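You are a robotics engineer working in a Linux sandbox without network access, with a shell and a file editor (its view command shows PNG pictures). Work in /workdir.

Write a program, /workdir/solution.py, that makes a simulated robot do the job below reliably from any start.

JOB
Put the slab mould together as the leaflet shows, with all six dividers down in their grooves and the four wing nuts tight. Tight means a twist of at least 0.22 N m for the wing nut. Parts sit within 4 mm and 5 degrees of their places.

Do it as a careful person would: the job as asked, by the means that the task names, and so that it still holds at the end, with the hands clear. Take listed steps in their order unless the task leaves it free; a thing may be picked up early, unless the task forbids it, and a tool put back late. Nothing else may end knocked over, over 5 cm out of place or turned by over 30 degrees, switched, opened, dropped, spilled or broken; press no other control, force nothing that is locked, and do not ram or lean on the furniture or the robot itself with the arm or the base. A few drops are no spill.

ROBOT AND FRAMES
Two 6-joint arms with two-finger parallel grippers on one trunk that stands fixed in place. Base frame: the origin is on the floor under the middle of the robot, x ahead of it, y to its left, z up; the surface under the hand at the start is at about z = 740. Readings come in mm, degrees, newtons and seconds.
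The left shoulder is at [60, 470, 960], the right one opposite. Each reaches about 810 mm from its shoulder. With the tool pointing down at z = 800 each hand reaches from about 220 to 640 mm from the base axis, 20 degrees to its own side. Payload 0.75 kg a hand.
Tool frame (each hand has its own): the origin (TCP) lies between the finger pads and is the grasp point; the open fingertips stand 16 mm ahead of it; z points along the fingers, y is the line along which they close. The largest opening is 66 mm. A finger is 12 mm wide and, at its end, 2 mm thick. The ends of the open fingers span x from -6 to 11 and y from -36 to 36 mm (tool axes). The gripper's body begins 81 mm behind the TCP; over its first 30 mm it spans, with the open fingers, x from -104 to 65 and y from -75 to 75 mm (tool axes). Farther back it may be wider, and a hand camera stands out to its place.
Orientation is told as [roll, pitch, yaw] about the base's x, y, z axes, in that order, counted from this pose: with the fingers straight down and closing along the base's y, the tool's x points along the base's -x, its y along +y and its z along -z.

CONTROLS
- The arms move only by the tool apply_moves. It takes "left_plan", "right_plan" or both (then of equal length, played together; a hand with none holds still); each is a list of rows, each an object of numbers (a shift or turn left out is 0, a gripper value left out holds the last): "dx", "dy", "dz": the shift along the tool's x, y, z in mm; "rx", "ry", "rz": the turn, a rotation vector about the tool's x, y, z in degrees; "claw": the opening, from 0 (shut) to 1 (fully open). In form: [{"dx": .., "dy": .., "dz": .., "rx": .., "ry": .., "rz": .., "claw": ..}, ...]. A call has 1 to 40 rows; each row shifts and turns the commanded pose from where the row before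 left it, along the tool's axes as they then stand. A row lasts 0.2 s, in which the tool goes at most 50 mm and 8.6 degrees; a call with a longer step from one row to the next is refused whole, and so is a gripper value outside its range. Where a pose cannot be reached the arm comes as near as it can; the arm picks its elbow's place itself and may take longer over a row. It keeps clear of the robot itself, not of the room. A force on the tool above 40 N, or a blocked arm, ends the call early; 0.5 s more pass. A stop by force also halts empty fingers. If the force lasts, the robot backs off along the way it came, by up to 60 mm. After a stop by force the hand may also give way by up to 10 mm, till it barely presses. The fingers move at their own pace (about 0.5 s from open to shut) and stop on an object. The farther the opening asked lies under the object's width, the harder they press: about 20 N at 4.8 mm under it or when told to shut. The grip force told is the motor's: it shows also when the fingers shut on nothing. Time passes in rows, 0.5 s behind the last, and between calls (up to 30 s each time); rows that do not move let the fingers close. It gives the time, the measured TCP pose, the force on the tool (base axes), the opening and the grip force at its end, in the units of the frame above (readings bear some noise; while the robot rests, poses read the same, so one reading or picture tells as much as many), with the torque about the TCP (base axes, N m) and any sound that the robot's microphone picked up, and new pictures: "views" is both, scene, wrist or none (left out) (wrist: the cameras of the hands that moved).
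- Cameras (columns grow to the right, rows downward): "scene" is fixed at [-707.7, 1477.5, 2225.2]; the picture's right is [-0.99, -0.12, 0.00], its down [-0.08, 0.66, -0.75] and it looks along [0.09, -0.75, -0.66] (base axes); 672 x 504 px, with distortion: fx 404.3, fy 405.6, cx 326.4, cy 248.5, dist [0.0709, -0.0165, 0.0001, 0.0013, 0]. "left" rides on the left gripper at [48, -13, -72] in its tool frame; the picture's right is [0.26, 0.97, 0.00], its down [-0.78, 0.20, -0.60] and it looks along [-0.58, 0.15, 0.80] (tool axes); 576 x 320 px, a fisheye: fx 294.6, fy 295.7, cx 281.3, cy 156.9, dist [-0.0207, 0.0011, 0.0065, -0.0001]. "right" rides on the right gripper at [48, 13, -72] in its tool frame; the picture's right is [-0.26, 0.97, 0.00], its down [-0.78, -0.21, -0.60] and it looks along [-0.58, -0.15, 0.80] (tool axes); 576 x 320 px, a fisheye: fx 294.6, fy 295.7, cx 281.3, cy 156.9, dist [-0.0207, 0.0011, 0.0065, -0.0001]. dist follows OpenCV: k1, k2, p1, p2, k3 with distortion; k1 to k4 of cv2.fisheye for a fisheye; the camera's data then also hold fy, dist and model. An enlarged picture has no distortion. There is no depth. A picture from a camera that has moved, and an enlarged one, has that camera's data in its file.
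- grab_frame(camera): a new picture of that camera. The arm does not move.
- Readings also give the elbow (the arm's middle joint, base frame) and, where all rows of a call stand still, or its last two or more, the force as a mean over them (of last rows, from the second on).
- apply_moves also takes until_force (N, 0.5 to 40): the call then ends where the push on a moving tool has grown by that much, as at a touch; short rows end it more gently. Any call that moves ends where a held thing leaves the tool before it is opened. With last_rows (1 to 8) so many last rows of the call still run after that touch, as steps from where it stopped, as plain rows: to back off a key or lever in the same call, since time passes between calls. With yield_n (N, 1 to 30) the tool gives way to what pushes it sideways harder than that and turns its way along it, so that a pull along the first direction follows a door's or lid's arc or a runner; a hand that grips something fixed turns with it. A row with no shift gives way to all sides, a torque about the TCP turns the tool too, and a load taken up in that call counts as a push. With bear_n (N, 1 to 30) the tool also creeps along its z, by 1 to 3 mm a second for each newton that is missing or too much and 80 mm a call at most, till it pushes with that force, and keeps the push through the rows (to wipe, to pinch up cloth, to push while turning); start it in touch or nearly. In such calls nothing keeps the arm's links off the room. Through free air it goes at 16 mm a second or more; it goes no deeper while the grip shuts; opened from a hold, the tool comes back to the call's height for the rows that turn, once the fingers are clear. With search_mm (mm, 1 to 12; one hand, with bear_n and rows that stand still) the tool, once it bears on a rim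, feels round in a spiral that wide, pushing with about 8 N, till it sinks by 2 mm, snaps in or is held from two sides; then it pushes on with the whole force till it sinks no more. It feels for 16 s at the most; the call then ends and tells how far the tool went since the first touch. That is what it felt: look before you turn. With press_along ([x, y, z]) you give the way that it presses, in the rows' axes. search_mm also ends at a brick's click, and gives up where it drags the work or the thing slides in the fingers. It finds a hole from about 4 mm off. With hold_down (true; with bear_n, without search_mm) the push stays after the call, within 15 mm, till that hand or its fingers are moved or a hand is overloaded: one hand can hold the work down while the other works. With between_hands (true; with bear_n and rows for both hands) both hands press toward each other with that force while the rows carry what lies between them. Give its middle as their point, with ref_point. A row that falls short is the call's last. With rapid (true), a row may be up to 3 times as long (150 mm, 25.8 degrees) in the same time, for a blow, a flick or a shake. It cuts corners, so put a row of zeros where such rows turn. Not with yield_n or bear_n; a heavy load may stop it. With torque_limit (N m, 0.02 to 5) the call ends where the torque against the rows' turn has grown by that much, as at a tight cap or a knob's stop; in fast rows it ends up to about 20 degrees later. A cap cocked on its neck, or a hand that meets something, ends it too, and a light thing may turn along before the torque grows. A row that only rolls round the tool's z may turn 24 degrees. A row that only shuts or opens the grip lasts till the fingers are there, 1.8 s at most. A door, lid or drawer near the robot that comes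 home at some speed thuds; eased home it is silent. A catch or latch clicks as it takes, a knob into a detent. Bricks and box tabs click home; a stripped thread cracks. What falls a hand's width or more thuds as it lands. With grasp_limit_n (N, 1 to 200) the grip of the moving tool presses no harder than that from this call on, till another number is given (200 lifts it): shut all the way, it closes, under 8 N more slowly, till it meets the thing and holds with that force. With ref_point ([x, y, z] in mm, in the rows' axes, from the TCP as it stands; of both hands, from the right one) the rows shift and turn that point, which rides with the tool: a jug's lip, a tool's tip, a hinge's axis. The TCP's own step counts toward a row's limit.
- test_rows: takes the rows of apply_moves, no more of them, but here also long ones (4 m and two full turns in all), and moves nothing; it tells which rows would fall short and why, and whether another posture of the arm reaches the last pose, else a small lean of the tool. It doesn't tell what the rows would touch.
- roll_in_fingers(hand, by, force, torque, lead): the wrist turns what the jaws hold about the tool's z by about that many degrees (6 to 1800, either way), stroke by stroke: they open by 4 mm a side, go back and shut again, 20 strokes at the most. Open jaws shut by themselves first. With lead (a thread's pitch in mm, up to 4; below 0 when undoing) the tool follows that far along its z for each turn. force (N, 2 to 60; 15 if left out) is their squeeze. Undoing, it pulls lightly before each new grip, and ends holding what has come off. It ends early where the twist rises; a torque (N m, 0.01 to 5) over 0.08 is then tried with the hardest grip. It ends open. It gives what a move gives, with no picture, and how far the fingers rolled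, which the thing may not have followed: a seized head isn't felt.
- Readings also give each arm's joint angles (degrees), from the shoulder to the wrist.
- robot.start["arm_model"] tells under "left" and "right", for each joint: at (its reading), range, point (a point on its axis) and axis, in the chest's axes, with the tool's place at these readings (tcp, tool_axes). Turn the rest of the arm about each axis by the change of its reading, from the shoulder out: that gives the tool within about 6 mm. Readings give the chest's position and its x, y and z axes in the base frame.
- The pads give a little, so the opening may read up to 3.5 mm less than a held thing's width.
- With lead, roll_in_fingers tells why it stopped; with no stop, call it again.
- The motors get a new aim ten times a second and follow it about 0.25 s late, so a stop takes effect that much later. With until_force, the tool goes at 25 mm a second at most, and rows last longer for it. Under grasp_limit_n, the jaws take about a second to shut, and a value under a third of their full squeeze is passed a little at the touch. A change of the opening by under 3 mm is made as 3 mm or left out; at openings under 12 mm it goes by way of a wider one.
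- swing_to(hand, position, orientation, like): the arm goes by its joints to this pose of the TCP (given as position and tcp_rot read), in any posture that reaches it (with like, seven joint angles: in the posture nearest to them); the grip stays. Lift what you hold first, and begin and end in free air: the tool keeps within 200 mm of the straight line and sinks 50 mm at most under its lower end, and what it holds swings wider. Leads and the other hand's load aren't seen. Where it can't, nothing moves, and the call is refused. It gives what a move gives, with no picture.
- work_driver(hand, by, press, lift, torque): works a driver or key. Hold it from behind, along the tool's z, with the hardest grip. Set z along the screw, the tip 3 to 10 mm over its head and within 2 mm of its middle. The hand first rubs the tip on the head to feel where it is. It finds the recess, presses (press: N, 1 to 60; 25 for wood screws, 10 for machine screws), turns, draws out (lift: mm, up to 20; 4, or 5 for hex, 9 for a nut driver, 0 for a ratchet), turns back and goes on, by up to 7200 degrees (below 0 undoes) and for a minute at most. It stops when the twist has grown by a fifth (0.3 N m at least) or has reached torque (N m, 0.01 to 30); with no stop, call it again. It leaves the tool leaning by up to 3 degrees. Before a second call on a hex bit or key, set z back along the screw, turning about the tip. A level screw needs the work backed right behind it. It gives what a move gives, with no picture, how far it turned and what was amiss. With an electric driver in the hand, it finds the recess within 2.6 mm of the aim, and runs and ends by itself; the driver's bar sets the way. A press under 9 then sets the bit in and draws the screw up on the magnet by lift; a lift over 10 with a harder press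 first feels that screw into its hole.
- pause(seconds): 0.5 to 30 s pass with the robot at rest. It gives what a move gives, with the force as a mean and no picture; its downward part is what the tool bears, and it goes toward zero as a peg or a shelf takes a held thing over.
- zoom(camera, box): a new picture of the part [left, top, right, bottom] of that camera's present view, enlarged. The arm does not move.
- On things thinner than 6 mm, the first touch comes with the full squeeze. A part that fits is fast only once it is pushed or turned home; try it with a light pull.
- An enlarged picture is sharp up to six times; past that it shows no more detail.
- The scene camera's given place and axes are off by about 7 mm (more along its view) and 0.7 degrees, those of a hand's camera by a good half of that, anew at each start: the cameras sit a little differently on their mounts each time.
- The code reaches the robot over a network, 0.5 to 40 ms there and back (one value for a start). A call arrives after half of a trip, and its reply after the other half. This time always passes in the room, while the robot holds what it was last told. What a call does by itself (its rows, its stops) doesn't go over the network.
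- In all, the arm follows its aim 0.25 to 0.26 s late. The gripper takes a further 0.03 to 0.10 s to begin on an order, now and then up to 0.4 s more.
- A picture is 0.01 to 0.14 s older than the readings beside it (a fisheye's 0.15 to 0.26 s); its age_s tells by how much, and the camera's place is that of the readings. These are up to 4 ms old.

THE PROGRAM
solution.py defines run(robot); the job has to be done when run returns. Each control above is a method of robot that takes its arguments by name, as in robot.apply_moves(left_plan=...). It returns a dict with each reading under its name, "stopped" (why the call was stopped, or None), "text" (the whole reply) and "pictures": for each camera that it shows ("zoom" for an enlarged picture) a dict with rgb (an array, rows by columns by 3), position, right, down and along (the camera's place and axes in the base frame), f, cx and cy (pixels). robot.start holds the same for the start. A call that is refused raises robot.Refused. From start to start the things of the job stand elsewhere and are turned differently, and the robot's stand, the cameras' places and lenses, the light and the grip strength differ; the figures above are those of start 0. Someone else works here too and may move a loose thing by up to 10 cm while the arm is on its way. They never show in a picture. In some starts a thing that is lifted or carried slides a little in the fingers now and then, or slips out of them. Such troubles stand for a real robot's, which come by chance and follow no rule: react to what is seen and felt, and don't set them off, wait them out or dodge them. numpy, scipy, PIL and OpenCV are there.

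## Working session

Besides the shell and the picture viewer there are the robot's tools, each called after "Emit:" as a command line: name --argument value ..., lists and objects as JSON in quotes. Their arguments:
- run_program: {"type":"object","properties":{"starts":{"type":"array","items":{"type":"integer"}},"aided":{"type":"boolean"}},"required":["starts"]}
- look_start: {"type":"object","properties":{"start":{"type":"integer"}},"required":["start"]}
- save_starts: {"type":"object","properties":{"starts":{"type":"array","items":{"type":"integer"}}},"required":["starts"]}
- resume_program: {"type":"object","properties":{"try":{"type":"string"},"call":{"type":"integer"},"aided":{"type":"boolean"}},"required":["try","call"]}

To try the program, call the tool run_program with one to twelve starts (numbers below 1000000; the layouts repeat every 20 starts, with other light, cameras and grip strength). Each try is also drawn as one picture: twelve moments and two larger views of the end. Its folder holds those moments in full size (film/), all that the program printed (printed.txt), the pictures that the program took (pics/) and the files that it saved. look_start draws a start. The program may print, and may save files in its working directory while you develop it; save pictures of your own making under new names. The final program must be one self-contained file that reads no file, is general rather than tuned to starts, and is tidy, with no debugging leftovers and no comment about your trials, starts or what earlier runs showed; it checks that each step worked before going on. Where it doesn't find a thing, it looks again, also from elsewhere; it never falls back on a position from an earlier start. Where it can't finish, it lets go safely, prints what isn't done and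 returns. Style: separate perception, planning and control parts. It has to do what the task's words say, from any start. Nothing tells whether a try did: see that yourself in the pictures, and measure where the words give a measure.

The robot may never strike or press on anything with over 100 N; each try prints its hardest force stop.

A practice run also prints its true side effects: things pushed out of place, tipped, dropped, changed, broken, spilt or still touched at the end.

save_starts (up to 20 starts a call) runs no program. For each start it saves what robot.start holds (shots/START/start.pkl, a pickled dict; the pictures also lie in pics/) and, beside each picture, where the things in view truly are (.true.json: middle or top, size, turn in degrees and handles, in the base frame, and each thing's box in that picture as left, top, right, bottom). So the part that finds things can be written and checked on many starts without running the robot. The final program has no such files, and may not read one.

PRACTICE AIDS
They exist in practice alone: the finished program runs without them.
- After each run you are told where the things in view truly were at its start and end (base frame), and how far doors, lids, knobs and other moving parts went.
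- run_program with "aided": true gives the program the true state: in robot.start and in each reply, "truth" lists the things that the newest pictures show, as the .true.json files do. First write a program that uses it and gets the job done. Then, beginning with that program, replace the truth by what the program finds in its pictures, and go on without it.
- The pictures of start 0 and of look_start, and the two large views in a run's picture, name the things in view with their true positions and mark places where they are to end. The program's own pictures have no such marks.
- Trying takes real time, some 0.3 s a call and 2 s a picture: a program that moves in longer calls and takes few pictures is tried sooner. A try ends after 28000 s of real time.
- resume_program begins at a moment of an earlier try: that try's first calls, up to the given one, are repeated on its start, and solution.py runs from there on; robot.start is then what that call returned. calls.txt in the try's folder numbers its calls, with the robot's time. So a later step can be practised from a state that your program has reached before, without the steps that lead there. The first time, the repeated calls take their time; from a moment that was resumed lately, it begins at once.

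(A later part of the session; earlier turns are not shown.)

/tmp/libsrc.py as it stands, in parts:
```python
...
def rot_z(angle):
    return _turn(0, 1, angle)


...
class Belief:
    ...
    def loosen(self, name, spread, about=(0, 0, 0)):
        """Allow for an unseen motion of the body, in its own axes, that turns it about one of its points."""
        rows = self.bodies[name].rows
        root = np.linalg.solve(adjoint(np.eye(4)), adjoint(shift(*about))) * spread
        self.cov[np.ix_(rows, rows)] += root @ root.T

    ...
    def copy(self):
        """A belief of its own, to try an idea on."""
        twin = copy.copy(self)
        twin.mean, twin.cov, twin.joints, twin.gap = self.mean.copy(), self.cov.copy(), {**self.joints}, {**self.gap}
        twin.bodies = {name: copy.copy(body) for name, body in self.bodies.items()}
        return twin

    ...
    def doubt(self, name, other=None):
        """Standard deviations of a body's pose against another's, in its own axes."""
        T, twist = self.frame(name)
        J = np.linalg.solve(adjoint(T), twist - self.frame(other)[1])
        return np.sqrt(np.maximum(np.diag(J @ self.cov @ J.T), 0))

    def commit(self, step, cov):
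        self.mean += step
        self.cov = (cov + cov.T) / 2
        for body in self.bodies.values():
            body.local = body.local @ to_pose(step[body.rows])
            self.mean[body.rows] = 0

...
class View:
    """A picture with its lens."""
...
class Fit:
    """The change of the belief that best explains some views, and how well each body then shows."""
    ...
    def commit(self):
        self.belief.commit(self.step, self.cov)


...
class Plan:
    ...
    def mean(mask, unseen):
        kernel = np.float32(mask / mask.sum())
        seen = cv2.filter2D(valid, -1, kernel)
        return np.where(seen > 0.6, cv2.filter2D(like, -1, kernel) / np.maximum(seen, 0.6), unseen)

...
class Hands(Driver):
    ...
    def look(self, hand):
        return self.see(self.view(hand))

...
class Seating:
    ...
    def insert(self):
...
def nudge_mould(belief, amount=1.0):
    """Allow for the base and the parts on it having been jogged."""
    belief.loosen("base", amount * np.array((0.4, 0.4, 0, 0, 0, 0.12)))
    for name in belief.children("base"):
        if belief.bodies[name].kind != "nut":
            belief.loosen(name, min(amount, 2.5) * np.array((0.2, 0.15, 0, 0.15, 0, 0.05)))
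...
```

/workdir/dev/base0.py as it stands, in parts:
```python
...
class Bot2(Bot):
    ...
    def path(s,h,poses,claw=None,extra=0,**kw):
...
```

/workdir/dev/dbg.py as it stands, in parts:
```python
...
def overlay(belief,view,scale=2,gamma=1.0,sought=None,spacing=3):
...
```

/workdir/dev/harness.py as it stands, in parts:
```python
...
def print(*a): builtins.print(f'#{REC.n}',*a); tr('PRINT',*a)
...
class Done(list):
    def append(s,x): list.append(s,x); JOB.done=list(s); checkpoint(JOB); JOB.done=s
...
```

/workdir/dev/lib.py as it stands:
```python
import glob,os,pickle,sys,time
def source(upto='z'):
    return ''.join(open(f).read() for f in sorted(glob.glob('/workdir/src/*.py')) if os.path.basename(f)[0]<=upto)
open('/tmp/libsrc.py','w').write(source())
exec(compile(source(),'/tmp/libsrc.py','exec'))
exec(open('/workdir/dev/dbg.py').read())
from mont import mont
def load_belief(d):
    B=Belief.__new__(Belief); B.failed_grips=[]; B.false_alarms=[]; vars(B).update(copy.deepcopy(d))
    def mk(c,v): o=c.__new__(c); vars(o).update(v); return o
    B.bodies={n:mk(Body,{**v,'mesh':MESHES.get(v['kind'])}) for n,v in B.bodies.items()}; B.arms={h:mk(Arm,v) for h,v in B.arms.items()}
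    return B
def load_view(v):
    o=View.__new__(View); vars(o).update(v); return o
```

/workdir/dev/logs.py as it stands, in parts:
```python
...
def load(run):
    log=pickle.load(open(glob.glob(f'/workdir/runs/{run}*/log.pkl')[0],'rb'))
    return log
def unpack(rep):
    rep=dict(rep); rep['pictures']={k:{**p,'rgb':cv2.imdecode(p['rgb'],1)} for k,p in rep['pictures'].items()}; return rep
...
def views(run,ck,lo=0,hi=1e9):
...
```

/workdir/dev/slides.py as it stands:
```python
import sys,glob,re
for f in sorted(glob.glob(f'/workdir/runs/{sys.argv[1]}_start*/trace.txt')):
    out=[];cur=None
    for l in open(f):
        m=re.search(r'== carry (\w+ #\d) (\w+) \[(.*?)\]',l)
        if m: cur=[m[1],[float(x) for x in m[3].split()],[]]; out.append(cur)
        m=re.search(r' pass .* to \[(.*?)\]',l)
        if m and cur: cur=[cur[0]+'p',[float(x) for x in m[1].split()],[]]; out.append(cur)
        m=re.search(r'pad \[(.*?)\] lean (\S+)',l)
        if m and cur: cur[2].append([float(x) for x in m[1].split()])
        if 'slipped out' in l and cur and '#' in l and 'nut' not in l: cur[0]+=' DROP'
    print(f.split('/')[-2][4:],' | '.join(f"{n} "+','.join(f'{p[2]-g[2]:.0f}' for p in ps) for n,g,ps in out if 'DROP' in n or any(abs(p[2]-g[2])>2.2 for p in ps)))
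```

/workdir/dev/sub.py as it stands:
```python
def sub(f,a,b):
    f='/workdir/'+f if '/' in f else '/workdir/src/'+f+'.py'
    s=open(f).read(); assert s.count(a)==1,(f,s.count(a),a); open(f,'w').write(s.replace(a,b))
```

```bash
cd /workdir; cat > /tmp/t2.py <<'E'
import sys; sys.path.insert(0,'/workdir/dev')
from logs import *
ims=[]
for run,idx in (('029_start107',(1005,1012)),('029_start116',(874,893))):
    log=load(run)
    for i in idx:
        n,kw,r=log[i]
        p=unpack(r)['pictures']['zoom']['rgb'][...,::-1]; print(run,i,n,p.shape,p.mean())
        ims.append(cv2.resize(p,(400,400)))
cv2.imwrite('/tmp/a.png',np.hstack(ims))
E
python3 /tmp/t2.py; cat src/e_vision.py
```

```text
029_start107 1005 zoom (576, 576, 3) 109.8256002041538
029_start107 1012 zoom (576, 576, 3) 102.06788716885288
029_start116 874 zoom (576, 576, 3) 123.47052830825618
029_start116 893 zoom (576, 576, 3) 140.62421633873456
# ----------------------------------------------------------------------------
# Perception: fitting the meshes' edges to pictures
# ----------------------------------------------------------------------------

TABLE_TONE = tones(MATERIALS["table"][0])


def camera_pose(picture):
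    u, _, vt = np.linalg.svd(np.c_[picture["right"], picture["down"], picture["along"]])
    T = shift(*picture["position"])
    T[:3, :3] = u @ vt
    return T


class View:
    """A picture with its lens."""

    def __init__(self, picture, camera):
        self.camera = camera + " camera"
        self.rgb = np.asarray(picture["rgb"])
        self.size = np.array(self.rgb.shape[1::-1])
        self.focal = np.array([picture["f"], picture.get("fy", picture["f"])])
        self.centre = np.array([picture["cx"], picture["cy"]])
        self.model, self.dist = picture.get("model"), picture.get("dist")
        self.level = max(np.percentile(self.rgb[::4, ::4, 1], 75), 4.0)
        self.tones = tones(self.rgb, max(0.08 * self.level, 4.0))

    def project(self, points):
        """Pixels of points that are given in the camera's frame."""
        xy, z, k = points[..., :2], points[..., 2:], self.dist
        if self.model == "fisheye":
            r = norm(xy)[..., None] + 1e-9
            t = np.minimum(np.arctan2(r, z), 1.5)
            flat = xy / r * t * (1 + t ** 2 * (k[0] + t ** 2 * (k[1] + t ** 2 * (k[2] + t ** 2 * k[3]))))
        else:
            flat = xy / np.maximum(z, 1e-3)
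            if k is not None:
                r2 = np.minimum((flat ** 2).sum(-1, keepdims=True), 2.0)
                x, y = flat[..., :1], flat[..., 1:]
                flat = flat * (1 + r2 * (k[0] + r2 * (k[1] + r2 * k[4]))) + np.concatenate(
                    [2 * k[2] * x * y + k[3] * (r2 + 2 * x * x), k[2] * (r2 + 2 * y * y) + 2 * k[3] * x * y], -1)
        return flat * self.focal + self.centre

    def inside(self, pixels, border=2):
        return ((pixels > border) & (pixels < self.size - 1 - border)).all(-1)

    def read(self, pixels, image=None):
        """The picture's tones at these pixels (rows by columns by 2)."""
        return cv2.remap(self.tones if image is None else image, pixels.astype(np.float32), None,
                         cv2.INTER_LINEAR, borderMode=cv2.BORDER_REPLICATE)


def cast(origin, rays, placed):
    """Distance to, expected tone of and index of the first of the placed (mesh, pose) on each ray."""
    depth = np.full(len(rays), 1e5)
    tone = np.tile(TABLE_TONE, (len(rays), 1))
    owner = np.full(len(rays), -1)
    for index, (mesh, T) in enumerate(placed):
        eye, local = (origin - T[:3, 3]) @ T[:3, :3], rays @ T[:3, :3]
        with np.errstate(divide="ignore", invalid="ignore"):
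            t0, t1 = (mesh.low - eye) / local, (mesh.high - eye) / local
        enter, leave = np.minimum(t0, t1).max(1), np.maximum(t0, t1).min(1)
        near = np.flatnonzero((enter <= leave) & (leave > 0) & (enter < depth))
        facing = np.flatnonzero(((mesh.tris[:, 0] - eye) * mesh.normals).sum(1) < -1e-6)
        if not len(near) or not len(facing):
            continue
        tris, normals, local = mesh.tris[facing] - eye, mesh.normals[facing], local[near]
        hit = np.ones((len(near), len(facing)), bool)
        for k in range(3):
            hit &= local @ np.cross(tris[:, k], tris[:, (k + 1) % 3]).T <= 0
        distance = np.where(hit, (tris[:, 0] * normals).sum(1) / np.minimum(local @ normals.T, -1e-9), 1e6)
        first = distance.argmin(1)
        distance = distance[np.arange(len(near)), first]
        nearer = distance < depth[near]
        near, first = near[nearer], facing[first[nearer]]
        depth[near], owner[near] = distance[nearer], index
        tone[near] = mesh.tri_look[first, :3]
        tone[near, 0] -= mesh.tri_look[first, 3] * (1 - np.clip(mesh.normals[first] @ T[2, :3], 0, 1))
    return depth, tone, owner


class Edges:
    """Points on the edges that a view should show, with the contrast expected across each."""

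    def __init__(self, view, frames, meshes, sought, spacing):
        camera, camera_twist = frames[view.camera]
        back, origin = inv(camera), camera[:3, 3]
        rows = [np.zeros((0, 9))]
        for index, name in enumerate(meshes):
            if name not in sought:
                continue
            T, s = back @ frames[name][0], meshes[name].samples
            sight = s[:, :3] - inv(T)[:3, 3]
            s = s[np.minimum((sight * s[:, 6:9]).sum(1), (sight * s[:, 9:12]).sum(1)) < 0]
            points, along = apply(T, s[:, :3]), s[:, 3:6] @ T[:3, :3].T
            pixels = view.project(points)
            pitch = norm(view.project(points + 0.1 * along) - pixels) * 10 + 1e-6
            every = 2.0 ** np.clip(np.round(np.log2(spacing / pitch)), 0, 6)
            keep = view.inside(pixels, 4) & (points[:, 2] > 15) & (s[:, 14] % every == 0) & (pitch > 0.15)
            rows.append(np.c_[points, along, s[:, 12], index * 1000 + s[:, 13], np.full(len(s), index)][keep])
        rows = np.concatenate(rows)
        points = rows[:, :3]
        pixels = view.project(points)
        slope = np.stack([view.project(points + d) - pixels for d in 0.01 * np.eye(3)], -1) * 100
        tangent = unit(np.einsum("nij,nj->ni", slope, rows[:, 3:6]))
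        normal = np.c_[-tangent[:, 1], tangent[:, 0]]
        gradient = np.einsum("ni,nij->nj", normal, slope) @ camera[:3, :3].T
        world = apply(camera, points)
        pixel_step = gradient / (gradient ** 2).sum(1, keepdims=True)
        rays = unit(world - origin + np.array([-2.2, -0.15, 0.15, 2.2])[:, None, None] * pixel_step)
        placed = [(mesh, frames[name][0]) for name, mesh in meshes.items()]
        depth, tone, owner = cast(origin, rays.reshape(-1, 3), placed)
        depth, tone, owner = depth.reshape(4, -1), tone.reshape(4, -1, 3), owner.reshape(4, -1)
        contrast = tone[2] - tone[1]
        keep = ((depth[1:3].max(0) > norm(world - origin) - 0.6) & (owner[1:3] == rows[:, 8]).any(0)
                & (norm(contrast) > 0.13) & (norm(tone[0] - tone[1]) < 0.12) & (norm(tone[3] - tone[2]) < 0.12))
        names = np.array(list(meshes))
        self.view, self.name, self.edge = view, names[rows[keep, 8].astype(int)], rows[keep, 7].astype(int)
        self.pixels, self.normal, self.tangent = pixels[keep], normal[keep], tangent[keep]
        self.world, self.contrast, self.scale = world[keep], contrast[keep], norm(gradient[keep])
        self.blur = rows[keep, 6] * self.scale
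        screw = np.c_[gradient, np.cross(world, gradient)][keep]
        self.jacobian = np.zeros((len(screw), camera_twist.shape[1]))
        for name in set(self.name):
            self.jacobian[self.name == name] = screw[self.name == name] @ (frames[name][1] - camera_twist)

    def peaks(self, reach, count):
        """Offsets along the normals, and strengths, of the best edges of the expected kind."""
        if not len(self.pixels):
            return np.zeros((0, count)), np.zeros((0, count))
        steps = np.arange(-reach - 3, reach + 4)
        line = self.pixels[:, None] + steps[:, None] * self.normal[:, None]
        profile = sum(self.view.read(line + k * self.tangent[:, None]) for k in (-1.6, 0, 1.6)) / 3
        slope = ndimage.gaussian_filter1d(profile, 0.9, axis=1, order=1) * 3.0
        answer = np.einsum("nkc,nc->nk", slope, unit(self.contrast))
        before, here, after = answer[:, :-2], answer[:, 1:-1], answer[:, 2:]
        agreement = np.clip(here / (norm(slope[:, 1:-1]) + 1e-6), 0, 1)
        enough = 0.3 * norm(self.contrast)[:, None]
        strength = np.where((here > before) & (here >= after) & (here > 0.04) & self.view.inside(line[:, 1:-1]),
                            agreement ** 2 * here ** 2 / (here ** 2 + enough ** 2), 0)
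        offset = steps[1:-1] + 0.5 * (after - before) / np.maximum(2 * here - before - after, 1e-6)
        best = np.argsort(-strength, 1)[:, :count]
        return np.take_along_axis(offset, best, 1).clip(-reach - 3, reach + 3), np.take_along_axis(strength, best, 1)

    def weights(self):
        """Points on one edge share its bias, so many of them count for little more than a few."""
        _, which, counts = np.unique(self.edge, return_inverse=True, return_counts=True)
        return 1 / (0.4 ** 2 + counts[which] * (0.1 ** 2 + self.blur ** 2))


def pull(offsets, strengths, predicted, width):
    """Where the peaks within about a width draw each point, and how surely."""
    w = strengths * np.exp(-0.5 * ((offsets - predicted[..., None]) / width[..., None]) ** 2)
    total = w.sum(-1)
    return (w * offsets).sum(-1) / (total + 1e-9), total / (total + 0.15), w.max(-1)


def align(A, start, offsets, strengths, weights, blur, reach, tries):
    """Find z near zero (unit prior) so that A (z - start) meets the peaks. Gives z and the points' weights."""
    values, vectors = np.linalg.eigh(A.T @ A)
    basis = vectors[:, values > 4e-4]
    B, here = (A @ basis).astype(np.float32), A @ start
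    offsets, strengths = (offsets + here[:, None]).astype(np.float32), strengths.astype(np.float32)
    size = basis.shape[1]
    z = np.random.default_rng(0).normal(size=(tries, size)) * np.linspace(0.3, 1.2, tries)[:, None]
    z[0] = start @ basis
    final = np.hypot(0.8, blur).astype(np.float32)
    width = max(reach / (5.0 if tries > 1 else 3.0), 1.0)
    for stage in range(14):
        widths = np.maximum(width, final)
        target, sure, best = pull(offsets, strengths, z @ B.T, widths)
        if stage >= 3 and len(z) > 3:
            order = np.argsort(-(best.sum(1) - 0.5 * (z ** 2).sum(1)))[:max(3, len(z) * 2 // 3)]
            z, target, sure = z[order], target[order], sure[order]
        w = sure * weights / (1 + weights * 4 * (widths - final) ** 2)
        H = (w[:, None, :].astype(np.float32) * B.T) @ B + np.eye(size)
        z = np.linalg.solve(H, ((w * target) @ B)[..., None])[..., 0]
        width *= 0.75
    best = pull(offsets, strengths, z @ B.T, final)[2]
    k = np.argmax(best.sum(1) - 0.5 * (z ** 2).sum(1))
    return basis @ z[k], w[k], pull(offsets, strengths, B @ z[k], 1.5 * final)[2]


class Fit:
    """The change of the belief that best explains some views, and how well each body then shows."""

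    def __init__(self, belief, views, sought=None, tries=60):
        self.belief = belief
        meshes = {name: belief.bodies[name].mesh for name in belief.visible()}
        sought = set(meshes if sought is None else sought)
        values, vectors = np.linalg.eigh(belief.cov)
        root = vectors[:, values > 1e-10] * np.sqrt(values[values > 1e-10])
        z = np.zeros(root.shape[1])
        self.step, self.cov, self.seen, self.surprise, self.score = root @ z, belief.cov, {}, 0.0, 0.0
        reach = None
        for stage in range(5):
            frames = {name: belief.frame(name, root @ z) for name in [*meshes, *(v.camera for v in views)]}
            self.edges = [Edges(view, frames, meshes, sought, 6.0 if stage else 9.0) for view in views]
            A = np.concatenate([e.jacobian for e in self.edges]) @ root
            if len(A) < 8:
                return
            wide = stage == 0 or reach > 12
            if stage == 0:
                reach = int(np.clip(2.5 * np.percentile(norm(A), 90), 5, 60))
            else:
                reach = max(4, reach // 3)
            offsets, strengths = (np.concatenate(x) for x in zip(*(e.peaks(reach, 3 + reach // 10)
                                                                   for e in self.edges)))
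            found, w, match = align(A, z, offsets, strengths, np.concatenate([e.weights() for e in self.edges]),
                                    np.concatenate([e.blur for e in self.edges]), reach,
                                    tries if stage == 0 and reach > 5 else 1)
            moved, z = np.percentile(np.abs(A @ (found - z)), 95), found
            if moved < 1.0 and not wide:
                break
        self.step, self.surprise, self.match, self.score = root @ z, z @ z, match, match.sum()
        self.cov = root @ np.linalg.solve(np.eye(len(z)) + (A.T * w) @ A, root.T)
        names = np.concatenate([e.name for e in self.edges])
        self.seen = {name: (int((names == name).sum()), float((match[names == name] > 0.25).mean()))
                     for name in set(names)}

    def commit(self):
        self.belief.commit(self.step, self.cov)
```

View /tmp/a.png

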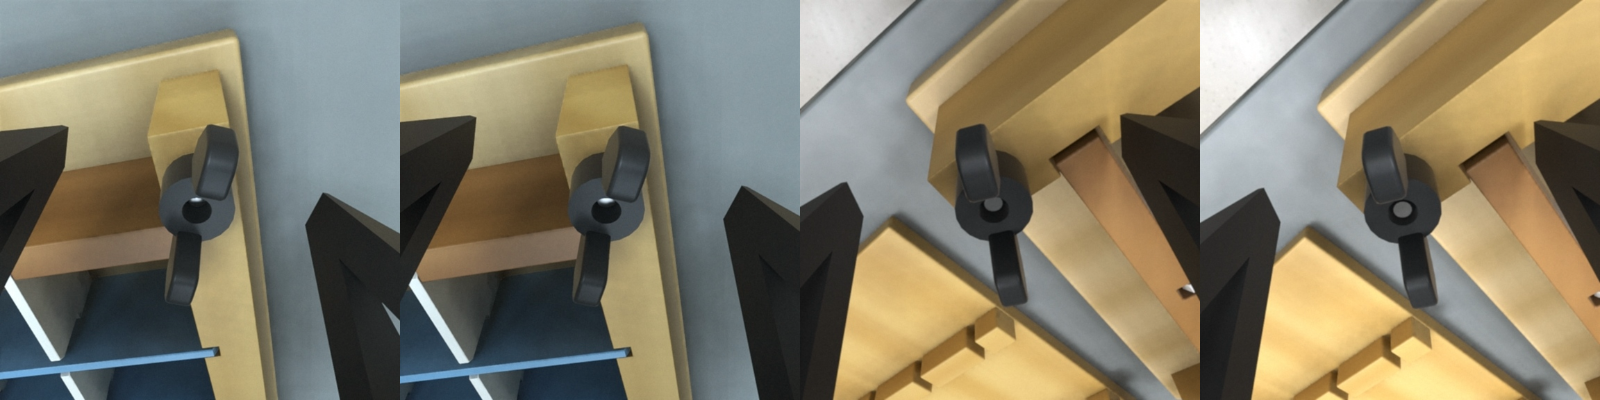

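```bash
cd /workdir; cat > /tmp/t2.py <<'E'
import sys; sys.path.insert(0,'/workdir/dev')
from logs import *
ims=[]
for run,i,name in (('029_start107',1012,'nut #3'),('029_start116',893,'nut #2')):
    (n,B,v),=views(run,i,i,i)
    print(B.doubt(name,v.camera),B.doubt('base',v.camera),B.doubt(name,'base'))
    ims.append(cv2.resize(overlay(B,v,1),(500,500)))
    for turn in (0,20,-20):
        t=B.copy(); t.bodies[name].local=t.bodies[name].local@rot_z(turn)
        f=Fit(t,[v]); print(turn,round(f.surprise),{str(k):(a,round(b,2)) for k,(a,b) in f.seen.items()})
        if turn==0:
            f.commit(); ims.append(cv2.resize(overlay(t,v,1),(500,500)))
cv2.imwrite('/tmp/a.png',np.hstack(ims))
E
python3 /tmp/t2.py; cat src/f_find.py
```

```text
[0.26 0.18 0.59 0.25 0.29 9.01] [0.28 0.31 0.26 0.08 0.07 0.07] [0.13 0.12 0.58 0.25 0.28 9.01]
0 127 {'nut #3': (103, 0.82), 'left finger-': (54, 0.98), 'base': (239, 0.75), 'short #5': (167, 0.87), 'side #3': (95, 0.35), 'long #0': (2, 0.0), 'short #4': (6, 1.0), 'left finger+': (56, 1.0), 'long #1': (78, 0.96), 'end #1': (109, 0.77)}
20 127 {'nut #3': (121, 0.37), 'left finger-': (54, 0.98), 'base': (239, 0.74), 'short #5': (170, 0.86), 'side #3': (101, 0.33), 'long #0': (2, 0.0), 'short #4': (6, 1.0), 'left finger+': (56, 1.0), 'long #1': (78, 0.96), 'end #1': (113, 0.73)}
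-20 127 {'nut #3': (105, 0.38), 'left finger-': (54, 0.98), 'base': (228, 0.71), 'short #5': (162, 0.86), 'side #3': (108, 0.34), 'long #0': (2, 0.0), 'short #4': (6, 1.0), 'left finger+': (56, 1.0), 'long #1': (78, 0.96), 'end #1': (102, 0.79)}
[0.24 0.19 0.58 0.25 0.28 9.01] [0.26 0.29 0.32 0.07 0.08 0.07] [0.13 0.12 0.57 0.24 0.28 9.01]
0 78 {'right finger+': (40, 0.82), 'side #2': (124, 0.63), 'base': (148, 0.95), 'end #0': (117, 0.56), 'side #3': (7, 1.0), 'divider holder': (145, 0.91), 'nut #2': (104, 0.89), 'long #1': (1, 1.0), 'right finger-': (57, 1.0)}
20 77 {'right finger+': (40, 0.82), 'side #2': (114, 0.62), 'base': (142, 0.93), 'end #0': (118, 0.58), 'side #3': (7, 1.0), 'divider holder': (150, 0.87), 'nut #2': (103, 0.46), 'long #1': (1, 1.0), 'right finger-': (57, 1.0)}
-20 77 {'right finger+': (40, 0.82), 'side #2': (128, 0.6), 'base': (148, 0.95), 'end #0': (118, 0.54), 'side #3': (7, 1.0), 'divider holder': (133, 0.86), 'nut #2': (105, 0.38), 'long #1': (1, 1.0), 'right finger-': (58, 1.0)}
# ----------------------------------------------------------------------------
# Perception: finding things whose place is not known
# ----------------------------------------------------------------------------

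WORK_LOW, WORK_HIGH = np.array([120.0, -700.0]), np.array([900.0, 900.0])


def ramp(value, zero, one):
    return np.clip((value - zero) / (one - zero), 0, 1)


def finger_mask(belief, view):
    """True where the camera's own fingers fill the picture."""
    hand, mask = view.camera.split()[0], np.zeros(view.rgb.shape[:2], np.uint8)
    back = inv(belief.bodies[view.camera].local)
    for sign in (-1, 1):
        points = np.r_[FINGER_POINTS, [(x, y, -70) for x in (-30, 0, 30) for y in (5, 45)]]
        pixels = view.project(apply(back, (points + (0, belief.gap[hand] / 2, 0)) * (1, sign, 1)))
        cv2.fillConvexPoly(mask, cv2.convexHull(np.clip(pixels, -9999, 9999).astype(np.int32)), 1)
    return cv2.dilate(mask, np.ones((9, 9), np.uint8)) > 0


class Plan:
    """A view redrawn as seen from straight above, its tones counted from the table's. Rows run along x."""

    def __init__(self, belief, view, height, pitch):
        self.pitch = pitch
        x, y = np.meshgrid(*(np.arange(a, b, pitch) for a, b in zip(WORK_LOW, WORK_HIGH)), indexing="ij")
        self.points = np.stack([x, y, np.full_like(x, height)], -1)
        local = apply(inv(belief.pose(view.camera)), self.points)
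        pixels = view.project(local)
        hidden = view.read(pixels, finger_mask(belief, view).astype(np.float32)) > 0.1
        self.valid = view.inside(pixels) & (local[..., 2] > 0.45 * norm(local)) & ~hidden
        self.tones = view.read(pixels, cv2.GaussianBlur(view.tones, (0, 0), max(pitch / 4, 0.6)))
        self.tones -= self.table_tone(self.tones[self.valid & (x > 330) & (x < 720) & (np.abs(y - 130) < 560)])

    @staticmethod
    def table_tone(samples):
        """The commonest tone that is about grey."""
        samples = samples[(np.abs(samples[:, 2] - 0.05) < 0.25) & (np.abs(samples[:, 1] + 0.05) < 0.2)][::7]
        if len(samples) < 20:
            return TABLE_TONE
        trials = samples[::len(samples) // 100 + 1]
        near = norm((samples - trials[:, None]) / (0.25, 0.06, 0.06)) < 1
        return np.median(samples[near[near.sum(1).argmax()]], 0)

    def wood(self):
        return ramp(self.tones[..., 2], -0.08, -0.2)

    def blue(self):
        return ramp(self.tones[..., 2], 0.07, 0.18)


def board_candidates(plan, kind, count):
    """The likeliest poses, up to a half turn, of the base or a holder: wood inside an outline and none around."""
    half = MESHES[kind].high[:2]
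    wood = plan.wood()
    inner = ndimage.grey_closing(np.maximum(wood, plan.blue()), 5)
    inner, outer = (np.float32(np.where(plan.valid, image, unseen)) for image, unseen in ((inner, 0.55), (wood, 0.4)))
    span = np.arange(-42, 43) * plan.pitch
    grid = np.stack(np.meshgrid(span, span, indexing="ij"), -1)
    yaws, scores = np.arange(0, 180, 4), []
    for yaw in yaws:
        beyond = (np.abs(grid @ rot_z(yaw)[:2, :2]) - half).max(-1)
        masks = [np.float32(mask / mask.sum()) for mask in (beyond < 0, (beyond < 0) & (beyond > -22),
                                                            (beyond > 3) & (beyond < 22))]
        scores.append(cv2.filter2D(inner, -1, masks[0] + masks[1]) - cv2.filter2D(outer, -1, 1.4 * masks[2]))
    best, turn = np.max(scores, 0), np.argmax(scores, 0)
    peaks = np.argwhere((best == ndimage.maximum_filter(best, 13)) & (best > 0.7))
    peaks = sorted(map(tuple, peaks), key=lambda peak: -best[peak])[:count]
    return [planar(*plan.points[peak][:2], TABLE_Z, yaws[turn[peak]]) for peak in peaks]


def family(belief, name):
    """A body and all that rides with it."""
    return [name] + [member for child in belief.children(name) for member in family(belief, child)]


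def showing(fit, names):
    """How many edge points of these bodies are in view, and the share of them that is found."""
    counts = np.array([fit.seen.get(name, (0, 0.0)) for name in names])
    return counts[:, 0].sum(), counts[:, 0] @ counts[:, 1] / max(counts[:, 0].sum(), 1)


def amiss(fit, board):
    """Whether much of a board should be in view and little of it is. Each false alarm raises the bar."""
    count, share = showing(fit, family(fit.belief, board))
    return count > 60 * 2 ** fit.belief.false_alarms.count(board) and share < 0.3


def find_board(belief, view, kind):
    """Search a view for the base or a holder with its contents: the best fit, on a copy of the belief, or None."""
    plan, trials = Plan(belief, view, TABLE_Z + 16, 5.0), []
    others = [belief.pose(name) for name in SLOTS if name != kind and name in belief.visible()]
    for T in board_candidates(plan, kind, 3 + len(others)):
        if any(norm((T - other)[:2, 3]) < 190 for other in others):
            continue
        turns = range(0, 360, 90 if kind == "divider holder" else 180)
        if kind == "base":
            turns = [180 * round(wrap(yaw_of(belief.pose(kind)) - yaw_of(T)) / 180) if kind in belief.bodies else 0]
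        for turn in turns:
            twin = belief.copy()
            twin.put_as_seen(kind, kind, T @ rot_z(turn), view.camera, (9, 9, 0, 0, 0, 3))
            for index, (part, x, y) in enumerate(SLOTS[kind]):
                name = f"{part} #{index}"
                if name not in belief.bodies or belief.bodies[name].parent == kind:
                    twin.put(name, part, kind, shift(x, y, HOLDER_FLOOR), (0.8, 0.5, 0, 0.6, 0, 0.25))
            fit = Fit(twin, [view], family(twin, kind), tries=150)
            count, share = showing(fit, family(twin, kind))
            if count > 50 and share > 0.55:
                trials.append((share - 0.002 * fit.surprise, fit))
    return max(trials, key=lambda trial: trial[0], default=(0, None))[1]


def table_front(belief, view):
    """The x of the table's near edge: the first step in tone on the way from the base towards the robot."""
    plan = Plan(belief, view, TABLE_Z, 3.0)
    bare = plan.valid & ~ndimage.binary_dilation(plan.tones[..., 2] < -0.3, iterations=4)
    bare &= np.abs(plan.points[..., 1] - 150) < 400
    bare, xs = bare[3:] & bare[:-3], plan.points[1:-2, 0, 0] + 1.5
    step = ndimage.maximum_filter1d(norm((plan.tones[3:] - plan.tones[:-3]) / (0.2, 0.06, 0.06)), 3, axis=0)
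    edge = ((bare & (step > 1)).sum(1) > 0.55 * bare.sum(1) + 10) & (xs < belief.pose("base")[0, 3] - 130)
    return max(xs[edge].max(initial=0) - 6, ROBOT_FRONT + 9)
```

```bash
cd /workdir; ls runs/029_start107/pics | tail -25 | head -12; cat dev/build.py; cat dev/harness.py 2>/dev/null | head -150
```

```text
953_zoom.png
955_right.json
955_right.png
956_zoom.json
956_zoom.png
958_right.json
958_right.png
959_zoom.json
959_zoom.png
963_right.json
963_right.png
964_zoom.json
import sys,glob
src='\n\n'.join(open(f).read().strip('\n')+'\n' for f in sorted(glob.glob('/workdir/src/*.py')))
if sys.argv[1:]!=['final']:
    src+='\n\n'+open('/workdir/dev/dbg.py').read()+open('/workdir/dev/harness.py').read()
    for a in sys.argv[1:]: src+=(open(a).read() if a.endswith('.py') else a)+'\n'
compile(src,'solution.py','exec')
open('/workdir/solution.py','w').write(src); print(len(src.split('\n')),'lines')

# ---- DEV HARNESS ----
import pickle, time, traceback, os, builtins, sys, glob
np.set_printoptions(suppress=True,precision=2,linewidth=200)
TRACE=open('trace.txt','w')
def tr(*a): builtins.print(f'#{REC.n}',*a,file=TRACE,flush=True)
def print(*a): builtins.print(f'#{REC.n}',*a); tr('PRINT',*a)
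class Rec:
    def __init__(s,robot):
        s._r=robot; s.start=robot.start; s.Refused=robot.Refused; s.log=[('start',{},s.pack(robot.start))]; s.n=0; s.pics=0; s.truth=[]
    def pack(s,rep):
        rep=dict(rep); rep['pictures']={k:{**p,'rgb':cv2.imencode('.jpg',np.ascontiguousarray(p['rgb']),[1,97])[1]} for k,p in rep.get('pictures',{}).items()}
        return rep
    def __getattr__(s,name):
        def f(**kw):
            try: rep=getattr(s._r,name)(**kw)
            except s._r.Refused as e:
                tr('REFUSED',name,e); s.n+=1; s.log.append((name,kw,str(e))); raise
            s.n+=1; s.log.append((name,kw,s.pack(rep))); s.pics+=len(rep.get('pictures',{}))
            if rep.get('truth'): s.truth=rep['truth']
            ex=[x for x in rep['text'].split('\n') if not x.startswith(('left_','right_','time_s','chest','pictures','truth','stops so far')) and 'joints allow' not in x]
            if (ex or rep.get('stopped')) and name not in('zoom','grab_frame'): tr(f'!! {name}:',ex)
            return rep
        return f
    def save(s): pickle.dump(s.log,open('log.pkl','wb'))
def dump_belief(B):
    d=dict(vars(B)); d['bodies']={n:{k:v for k,v in vars(b).items() if k!='mesh'} for n,b in B.bodies.items()}; d['arms']={h:vars(a) for h,a in B.arms.items()}
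    return copy.deepcopy(d)
def load_belief(d):
    B=Belief.__new__(Belief); B.failed_grips=[]; B.false_alarms=[]; vars(B).update(copy.deepcopy(d))
    def mk(c,v): o=c.__new__(c); vars(o).update(v); return o
    B.bodies={n:mk(Body,{**v,'mesh':MESHES.get(v['kind'])}) for n,v in B.bodies.items()}; B.arms={h:mk(Arm,v) for h,v in B.arms.items()}
    return B
def checkpoint(job,tag=''):
    H=dict(vars(job.hands)); [H.pop(k) for k in('robot','belief')]; H['lens']={h:vars(v) for h,v in H['lens'].items()}; H['reply']={k:v for k,v in H['reply'].items() if k!='pictures'}
    pickle.dump((dump_belief(job.belief),H,{k:(list(v) if k=='done' else v) for k,v in vars(job).items() if k not in('belief','hands')},REC.n),open(f'ck{REC.n}.pkl','wb')); tr('CHECKPOINT',tag,job.done[-1:], 't',job.hands.reply['time_s'])
def restore(path,robot):
    b,H,J,n=pickle.load(open(path,'rb')); job=Job.__new__(Job); job.vain_searches=0; vars(job).update(J); job.done=[{'the survey':'survey'}.get(x,x) for x in job.done]; job.belief=load_belief(b)
    job.hands=Hands.__new__(Hands); vars(job.hands).update(H,robot=robot,belief=job.belief)
    for h,v in H['lens'].items(): o=View.__new__(View); vars(o).update(v); job.hands.lens[h]=o
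    if robot is not None: robot.n=n
    return job
class Done(list):
    def append(s,x): list.append(s,x); JOB.done=list(s); checkpoint(JOB); JOB.done=s
_commit=Fit.commit
def _dbg_commit(self):
    _commit(self)
    if 'REC' in globals():
        tr('   fit',' '.join(f'{n}:{c}/{sh:.2f}' for n,(c,sh) in sorted(self.seen.items()) if c>9 and 'finger' not in n),f'z2 {self.surprise:.0f}')
        if globals().get('DRAW',True):
            for i,e in enumerate(self.edges):
                v=e.view; cv2.imwrite(f'o{REC.n:04d}_{i}.jpg',overlay(self.belief,v,1.5 if v.dist is not None else 1),[1,85])
Fit.commit=_dbg_commit
def traced(owner,name,after=None,before=None):
    g=globals(); f=g[name] if owner is None else getattr(owner,name)
    def w(*a,**k):
        if before: before(*a,**k)
        r=f(*a,**k)
        if after: after(r,*a,**k)
        return r
    if owner is None: g[name]=w
    else: setattr(owner,name,w)
def true_near(kind,p):
    c=[t for t in REC.truth if kind in t['name']]
    if not c: return ''
    t=min(c,key=lambda t:norm(np.array(t['centre'])-p)); return f"true-est {(np.array(t['centre'])-p).round(1)} yaw {t['yaw']} tilt {t['tilt']}"
def _chk(r,s,*a,**k):
    B=s.belief; G=inv(B.bodies[s.name].local)
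    tr('check ends',r.ravel().round(1),'lag',s.hands.lag(s.hand).round(1),'pad',apply(G,PAD).round(1),'lean',round(np.degrees(np.arcsin(G[0,2])),1),'gap',B.gap[s.hand],true_near(s.kind,apply(B.pose(s.name),(0,0,25))),round(yaw_of(B.pose(s.name)),1))
traced(Seating,'check',_chk)
traced(Seating,'peck',before=lambda s,a:tr('peck',a,s.ends().ravel().round(1)))
traced(Seating,'sweep',before=lambda s,e:tr('sweep'))
traced(Seating,'lower',lambda r,s:tr('lowered',r))
traced(Seating,'release',lambda r,s:tr('released',s.name,s.ends().ravel().round(1)))
def _grip(g): return f"{apply(g,PAD).round()} {'faces' if pinched(g)==FACES else 'EDGES'} {g[:3,2].round(2)}"
def _plate(B,n):
    T=B.pose(n); return f"{n} {middle_of(B,n).round(1)} yaw {yaw_of(T):.0f} pitch {-np.arcsin(T[2,0])/RAD:.0f} roll {np.arctan2(T[2,1],T[2,2])/RAD:.0f} tilt {tilt_of(T):.0f} {true_near(B.bodies[n].kind,middle_of(B,n))}"
traced(None,'take_plate',before=lambda H,h,g,n:tr('== carry',n,h,_grip(g),_plate(H.belief,n)))
traced(None,'pass_plate',before=lambda H,n,g,m:tr('pass',n,'held',_grip(inv(H.belief.bodies[n].local)),'to',_grip(g),m[:3,3].round()))
traced(None,'inspect_plate',lambda r,H,n:tr('inspected',r,_plate(H.belief,n)),lambda H,n:tr('found plate',_plate(H.belief,n)))
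traced(Job,'search_plate',before=lambda j,n:tr('search plate',_plate(j.belief,n)))
traced(None,'clasp',lambda r,H,h,n:tr('clasp',h,n,'gap',H.belief.gap[h]))
traced(None,'haul',lambda r,H,p,g:tr('hauled to',p[-1].round(),'at',H.belief.pose('base')[:2,3].round(),round(yaw_of(H.belief.pose('base')),1),g))
traced(Job,'search',lambda r,j,k:tr('found',k,j.belief.pose(k)[:2,3].round(),round(yaw_of(j.belief.pose(k)))))
traced(Job,'survey',lambda r,j:tr('front',j.belief.front,'back',j.belief.back,*[(k,j.belief.pose(k)[:2,3].round(1)) for k in SLOTS]))
def _nut(B,n):
    T=B.pose(n); return f"{n} {middle_of(B,n).round(1)} tilt {tilt_of(T):.0f} yaw {yaw_of(T):.0f} roll {np.arcsin(T[2,0])/RAD:.0f} {true_near('nut',middle_of(B,n))}"
traced(None,'spot_nut',lambda r,H,h,n,s:tr('spot',s.round(),_nut(H.belief,n) if r else None))
traced(None,'sight_nut',lambda r,H,h,n,s,*a:tr('sight',r,_nut(H.belief,n),'in tool',apply(inv(H.belief.pose(h)),middle_of(H.belief,n)).round(1),'gap',H.belief.gap[h]))
traced(None,'take_nut',before=lambda H,h,n,b,g:tr('== take',h,n,b,'askew',round(angle_between(-g[:3,2],UP)),'lean',round(tilt_of(H.belief.pose(n)@g@TOOL_DOWN))))
traced(None,'set_nut_down',before=lambda H,h,n,p:tr('set down',p()[:3,3].round(),'tilt',round(tilt_of(p())),'lean',round(tilt_of(p()@inv(H.belief.bodies[n].local)@TOOL_DOWN))))
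traced(Job,'right_nut',lambda r,j,n:tr('right_nut',r,n))
def _off(s): return (s.belief.pose(s.hand)[:3,3]-s.foot()).round(1)
traced(Screwing,'check',lambda r,s,x:tr('on stud',s.offset().round(1),'lag',s.hands.lag(s.hand).round(1)))
traced(Hands,'shiver',lambda r,H,h,p:tr('shiver lag',H.lag(h).round(1)) if VERBOSE else 0)
traced(Screwing,'sight',lambda r,s:tr('sight h',s.offset()[2].round(1),'turn',round(s.turn()),'off',_off(s),_nut(s.belief,s.name)))
traced(Screwing,'regrip',lambda r,s,l:tr('regrip',r,round(s.turn()),'gap',s.belief.gap[s.hand],_off(s)) if not r or VERBOSE else 0)
traced(Screwing,'stroke',lambda r,s:tr('stroke',r,s.twist(),round(s.turn()),'gap',s.belief.gap[s.hand],_off(s)) if r or VERBOSE else 0)
traced(Screwing,'tighten',lambda r,s:tr('tighten',r,s.twist(),round(s.turn()),'gap',s.belief.gap[s.hand],_off(s)))
traced(Screwing,'run_down',lambda r,s:tr('down',s.offset().round(1),_nut(s.belief,s.name)))
def _rec(j,t):
    if t is not None:
        if not isinstance(t,Trouble): print('BUG',''.join(traceback.format_exception(type(t),t,t.__traceback__))[-700:])
        checkpoint(j,'trouble')
traced(Job,'recover',before=_rec)
def _rev(r,j):
    B=j.belief
    for seat,n in j.filled.items():
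        c=np.array([(x*LENGTH[B.bodies[n].kind]/2,0,0) for x in(-1,1)]); tr('review',seat,(np.abs(apply(inv(B.pose('base')@SEATS[seat][1])@B.pose(n),c))-np.abs(c)).ravel().round(1))
traced(Job,'review',_rev)
traced(Hands,'settle',lambda r,H,h,*a,**k:tr('stayed',round(r,1),H.reply[h+'_ft_force']) if r else 0)
VERBOSE=False
def run(robot):
    global REC,JOB
    REC=Rec(robot); t0=time.time()
    try:
        JOB=restore(glob.glob('/workdir/runs/'+RESUME)[0],REC) if globals().get('RESUME') else Job(REC)
        JOB.done=Done(JOB.done)
        globals().get('experiment',Job.work)(JOB)
    except Exception: print(traceback.format_exc()[-900:])
    finally:
        REC.save(); builtins.print(os.getcwd()[-14:],'calls',REC.n,'pics',REC.pics,'real',round(time.time()-t0),'cpu',round(time.process_time()),'done',len(JOB.done))
```

```bash
cd /workdir; ls runs/029_start107/pics | grep -E "^101[0-3]"; cat > /tmp/t2.py <<'E'
import sys; sys.path.insert(0,'/workdir/dev')
from logs import *
ims=[]
for run,i,name in (('029_start107',1012,'nut #3'),('029_start116',893,'nut #2')):
    (n,B,v),=views(run,i,i,i)
    log=load(run); p=unpack(log[i][2])['pictures']['zoom']
    raw=cv2.imread(f'/workdir/runs/{run}/pics/{i:03d}_zoom.png')[...,::-1]
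    print(np.abs(raw.astype(int)-p['rgb']).mean())
    v=View({**p,'rgb':raw},v.camera.split()[0])
    B=load_belief(pickle.load(open(f'/workdir/runs/{run}/ck{i}.pkl','rb'))[0])
    print(B.doubt(name,v.camera),B.doubt('base',v.camera),B.doubt(name,'base'))
    for turn in (0,20,-20):
        t=B.copy(); t.bodies[name].local=t.bodies[name].local@rot_z(turn)
        f=Fit(t,[v]); print(turn,round(f.surprise),{str(k):(a,round(b,2)) for k,(a,b) in f.seen.items()})
E
python3 /tmp/t2.py
```

```text
[ WARN:0@0.256] global loadsave.cpp:275 findDecoder imread_('/workdir/runs/029_start107/pics/1012_zoom.png'): can't open/read file: check file path/integrity
Traceback (most recent call last):
  File "/tmp/t2.py", line 7, in <module>
    raw=cv2.imread(f'/workdir/runs/{run}/pics/{i:03d}_zoom.png')[...,::-1]
        ~~~~~~~~~~~~~~~~~~~~~~~~~~~~~~~~~~~~~~~~~~~~~~~~~~~~~~~~^^^^^^^^^^
TypeError: 'NoneType' object is not subscriptable
```

```bash
cd /workdir; ls runs/029_start107/pics | sort -n | tail -8;  ls runs/029_start107/pics | wc -l; ls runs/029_start116/pics | sort -n | grep -E "^(88|89|90)"; sed -n 1010,1016p runs/029_start107/calls.txt | cut -c1-200
```

```text
1164_left.json
1164_left.png
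1166_right.json
1166_right.png
1167_zoom.json
1167_zoom.png
1168_zoom.json
1168_zoom.png
710
884_zoom.json
884_zoom.png
887_zoom.json
887_zoom.png
889_right.json
889_right.png
890_zoom.json
890_zoom.png
892_right.json
892_right.png
893_zoom.json
893_zoom.png
899_right.json
899_right.png
900_zoom.json
900_zoom.png
904_right.json
904_right.png
905_zoom.json
905_zoom.png
1010 1533.7 s apply_moves
1011 1533.8 s grab_frame
1012 1534.1 s zoom
1013 1537.4 s apply_moves
1014 1541.2 s apply_moves
1015 1541.2 s grab_frame
1016 1541.5 s zoom
```

```bash
cd /workdir; cat > /tmp/t2.py <<'E'
import sys; sys.path.insert(0,'/workdir/dev')
from logs import *
ims=[]
for run,i,name in (('029_start107',1012,'nut #3'),('029_start116',893,'nut #2')):
    (n,B,v),=views(run,i,i,i)
    log=load(run); p=unpack(log[i][2])['pictures']['zoom']
    fs=[f for f in glob.glob(f'/workdir/runs/{run}/pics/*_zoom.png') if abs(int(os.path.basename(f).split('_')[0])-i)<120]
    d,f=min((np.abs(cv2.imread(f)[...,::-1].astype(int)-p['rgb']).mean(),f) for f in fs); print(d,f)
    raw=cv2.imread(f)[...,::-1]
    v=View({**p,'rgb':raw},v.camera.split()[0])
    B=load_belief(pickle.load(open(f'/workdir/runs/{run}/ck{i}.pkl','rb'))[0])
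    print(B.doubt(name,v.camera),B.doubt('base',v.camera),B.doubt(name,'base'))
    for turn in (0,20,-20):
        t=B.copy(); t.bodies[name].local=t.bodies[name].local@rot_z(turn)
        f=Fit(t,[v]); print(turn,round(f.surprise),{str(k):(a,round(b,2)) for k,(a,b) in f.seen.items()})
E
python3 /tmp/t2.py
```

```text
0.82592672968107 /workdir/runs/029_start107/pics/1074_zoom.png
[0.15 0.07 0.56 0.25 0.29 9.01] [0.16 0.17 0.15 0.07 0.06 0.06] [0.13 0.12 0.58 0.25 0.28 9.01]
0 67 {'short #4': (5, 0.2), 'nut #3': (101, 0.22), 'short #5': (162, 0.79), 'long #0': (1, 0.0), 'end #1': (101, 0.01), 'side #3': (102, 0.0), 'long #1': (78, 0.03), 'left finger+': (56, 1.0), 'base': (236, 0.0), 'left finger-': (53, 0.98)}
20 68 {'short #4': (5, 0.2), 'nut #3': (106, 0.17), 'short #5': (166, 0.78), 'long #0': (1, 0.0), 'end #1': (105, 0.01), 'side #3': (91, 0.0), 'long #1': (78, 0.03), 'left finger+': (56, 1.0), 'base': (236, 0.0), 'left finger-': (53, 0.98)}
-20 36 {'short #4': (5, 0.2), 'nut #3': (105, 0.06), 'short #5': (159, 0.74), 'long #0': (1, 0.0), 'end #1': (97, 0.01), 'side #3': (108, 0.0), 'long #1': (77, 0.03), 'left finger+': (56, 1.0), 'base': (225, 0.0), 'left finger-': (52, 1.0)}
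0.7751314139660493 /workdir/runs/029_start116/pics/954_zoom.png
[0.16 0.06 0.56 0.24 0.28 9.01] [0.12 0.17 0.19 0.06 0.07 0.06] [0.13 0.12 0.57 0.24 0.28 9.01]
0 11 {'right finger-': (57, 1.0), 'right finger+': (34, 0.79), 'divider holder': (146, 0.82), 'side #2': (128, 0.01), 'side #3': (8, 0.0), 'long #1': (3, 0.33), 'base': (148, 0.0), 'end #0': (132, 0.07), 'nut #2': (105, 0.32)}
20 13 {'right finger-': (57, 1.0), 'right finger+': (34, 0.79), 'divider holder': (147, 0.8), 'side #2': (127, 0.01), 'side #3': (8, 0.0), 'long #1': (3, 0.33), 'base': (147, 0.0), 'end #0': (132, 0.07), 'nut #2': (105, 0.22)}
-20 12 {'right finger-': (57, 1.0), 'right finger+': (34, 0.79), 'divider holder': (132, 0.77), 'side #2': (131, 0.01), 'side #3': (8, 0.0), 'long #1': (3, 0.33), 'base': (149, 0.0), 'end #0': (131, 0.07), 'nut #2': (105, 0.09)}
```

```bash
cd /workdir; python3 - <<'E'
import sys; sys.path.insert(0,'/workdir/dev')
from sub import sub
sub('r_nuts','''        hands.look(self.hand)
        belief.loosen(self.name, (0, 0, 0.5, 0, 0, 9))
''','''        hands.look(self.hand)
        nudge_mould(belief)
        belief.loosen(self.name, (0, 0, 0.5, 0, 0, 9))
''')
E
for s in 108:836:860 113:476:500 113:712:730 111:722:745; do IFS=: read n a b <<< "$s"; echo "== $n"; grep -v "   fit" runs/029_start$n/trace.txt | awk -F'[# ]' -v a=$a -v b=$b '$2>=a && $2<=b' | cut -c1-160; done; cd dev; python3 slides.py 029 | tail -40
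```

```text
== 108
#838 sight h 0.7 turn -81 off [ 5.3 -2.9 53.3] nut #1 [269.  196.8 820.6] tilt 0 yaw -104 roll 0 
#838 down [-0.   0.1  0.7] nut #1 [269.  196.8 820.6] tilt 0 yaw -104 roll 0 
#838 CHECKPOINT  ['wing nut 2'] t 1256.7
#838 == take left nut #2 hub askew 0 lean 0
#842 sight False nut #2 [328.5 360.9 762.3] tilt 0 yaw 115 roll -0  in tool [ 3.1 -4.8 52.1] gap 37.7
#843 spot [329. 361. 762.] None
#843 PRINT wing nut 3: the nut #2 is not where it was
#843 CHECKPOINT trouble ['wing nut 2'] t 1266.6
#844 == take left nut #3 hub askew 0 lean 1
#847 sight True nut #3 [336.2 301.1 762.3] tilt 0 yaw 169 roll -0  in tool [ 0.4  2.2 51.1] gap 37.7
#850 sight True nut #3 [335.9 301.  762.3] tilt 0 yaw 169 roll -0  in tool [1.3 0.1 5.6] gap 37.7
#853 sight True nut #3 [336.6 302.5 791.3] tilt 1 yaw -10 roll -0  in tool [1.1 0.2 5.6] gap 15.9
#853 set down [269.  12. 808.] tilt 0 lean 1
#856 sight True nut #3 [274.7  12.2 853.4] tilt 1 yaw -89 roll -0  in tool [1.2 0.2 5.3] gap 15.9
== 113
#477 spot [389. 397. 764.] nut #0 [397.9 399.7 761.9] tilt 0 yaw 130 roll 0 
#477 right_nut True nut #0
#477 CHECKPOINT  ['standing the nuts up'] t 694.7
#477 == take left nut #0 hub askew 0 lean 0
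#480 sight False nut #0 [400.  398.8 761.9] tilt 0 yaw 131 roll 0  in tool [ 6.  -3.6 51.3] gap 37.8
#481 spot [400. 399. 762.] nut #0 [391.8 400.1 762.2] tilt 0 yaw 130 roll 0 
#481 PRINT wing nut 1: the nut #0 is not where it was
#481 CHECKPOINT trouble ['standing the nuts up'] t 700.1
#482 == take left nut #0 hub askew 0 lean 0
#485 sight True nut #0 [391.8 400.1 762.3] tilt 0 yaw 131 roll 0  in tool [ 2.   0.4 49.5] gap 37.8
#490 sight True nut #0 [391.9 400.1 762.4] tilt 0 yaw 130 roll 0  in tool [0.7 0.1 5.1] gap 37.8
#493 sight True nut #0 [393.4 398.1 793.3] tilt 1 yaw 131 roll -0  in tool [0.4 0.1 5.3] gap 15.8
#493 set down [279.  15. 808.] tilt 0 lean 1
#497 sight True nut #0 [280.   17.6 847.1] tilt 1 yaw -89 roll -0  in tool [0.4 0.1 5.2] gap 15.8
== 113
#713 sight h 1.3 turn -91 off [ 1.9  1.3 54. ] nut #1 [278.9 177.9 821.2] tilt 0 yaw -118 roll 0 
#713 down [-0.1 -0.1  1.3] nut #1 [278.9 177.9 821.2] tilt 0 yaw -118 roll 0 
#713 CHECKPOINT  ['wing nut 2'] t 1067.0
#713 == take left nut #2 hub askew 0 lean 1
#716 sight False nut #2 [383.1 336.3 762. ] tilt 1 yaw -7 roll -0  in tool [-6.1  2.6 50. ] gap 38.2
#717 spot [383. 336. 762.] None
#717 PRINT wing nut 3: the nut #2 is not where it was
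#717 CHECKPOINT trouble ['wing nut 2'] t 1074.3
#718 == take left nut #3 hub askew 0 lean 0
#721 sight True nut #3 [326.4 343.4 762.3] tilt 0 yaw 173 roll 0  in tool [ 1.4  2.7 52.9] gap 38.2
#726 sight True nut #3 [326.1 343.5 762.3] tilt 0 yaw 173 roll 0  in tool [3.7 1.4 5.5] gap 38.2
#730 sight True nut #3 [325.2 343.9 791. ] tilt 0 yaw -7 roll -0  in tool [0.1 0.2 6.2] gap 15.8
#730 set down [274.  -7. 808.] tilt 0 lean 0
== 111
#723 sight h 1.2 turn -112 off [-0.2 -4.7 63.8] nut #0 [472.6  97.  821.1] tilt 0 yaw -116 roll -0 
#723 down [ 0.  -0.2  1.2] nut #0 [472.6  97.  821.1] tilt 0 yaw -116 roll -0 
#723 CHECKPOINT  ['wing nut 1'] t 1114.3
#723 == take left nut #1 hub askew 0 lean 0
#727 sight False nut #1 [386.1 592.3 761.4] tilt 0 yaw 106 roll -0  in tool [-3.6  0.  51.9] gap 38.2
#728 spot [386. 592. 761.] None
#728 PRINT wing nut 2: the nut #1 is not where it was
#728 CHECKPOINT trouble ['wing nut 1'] t 1125.6
#729 == take left nut #2 hub askew 0 lean 1
#732 sight True nut #2 [385.8 500.3 761.8] tilt 1 yaw 0 roll -1  in tool [ 3.6  3.3 55.4] gap 38.2
#736 sight True nut #2 [385.8 500.3 761.8] tilt 1 yaw 1 roll -1  in tool [ 0.9 -1.   4.9] gap 38.2
#740 sight True nut #2 [385.  500.7 791.9] tilt 1 yaw 0 roll -1  in tool [2.1 0.3 5.4] gap 16.0
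#743 sight True nut #2 [280.3 369.7 855.5] tilt 1 yaw 131 roll 1  in tool [2.3 0.3 5.1] gap 16.0
#743 on stud [ 4.2 -0.2 35.6] lag [0. 0. 0.]
start101 end #1 -2,-2,-2,-2,-2 | short #4p -2,-2,-2,-2
start103 long #0 -6,-5,1,1,1 | long #0pp 8,8,8,8 | long #1 4,3,3,3 | short #3 -7,-6,-9,-7,-2,-2
start104 short #3p -2,3,3,3 | short #5p 6,6,6,6
start105 
start106 end #1 5,5,5,5
start107 long #0 2,2,2,2,2,2,2
start108 
start109 
start111 short #3p -2,-2,-2,-2
start113 side #3 3,3,3,3 | end #1 -3,-3,-3,-2
start114 short #2 4,4,4,4,4,3 | short #4p 4,4,4,4
start116 
```

```bash
cd /workdir; python3 dev/build.py; python3 -c "import os; os.chdir('/tmp'); import runpy; runpy.run_path('/workdir/solution.py')"; du -sh runs; df -h /workdir | tail -1
```

```text
3295 lines
12G	runs
/dev/vda        252G   14G   68G  17% /
```

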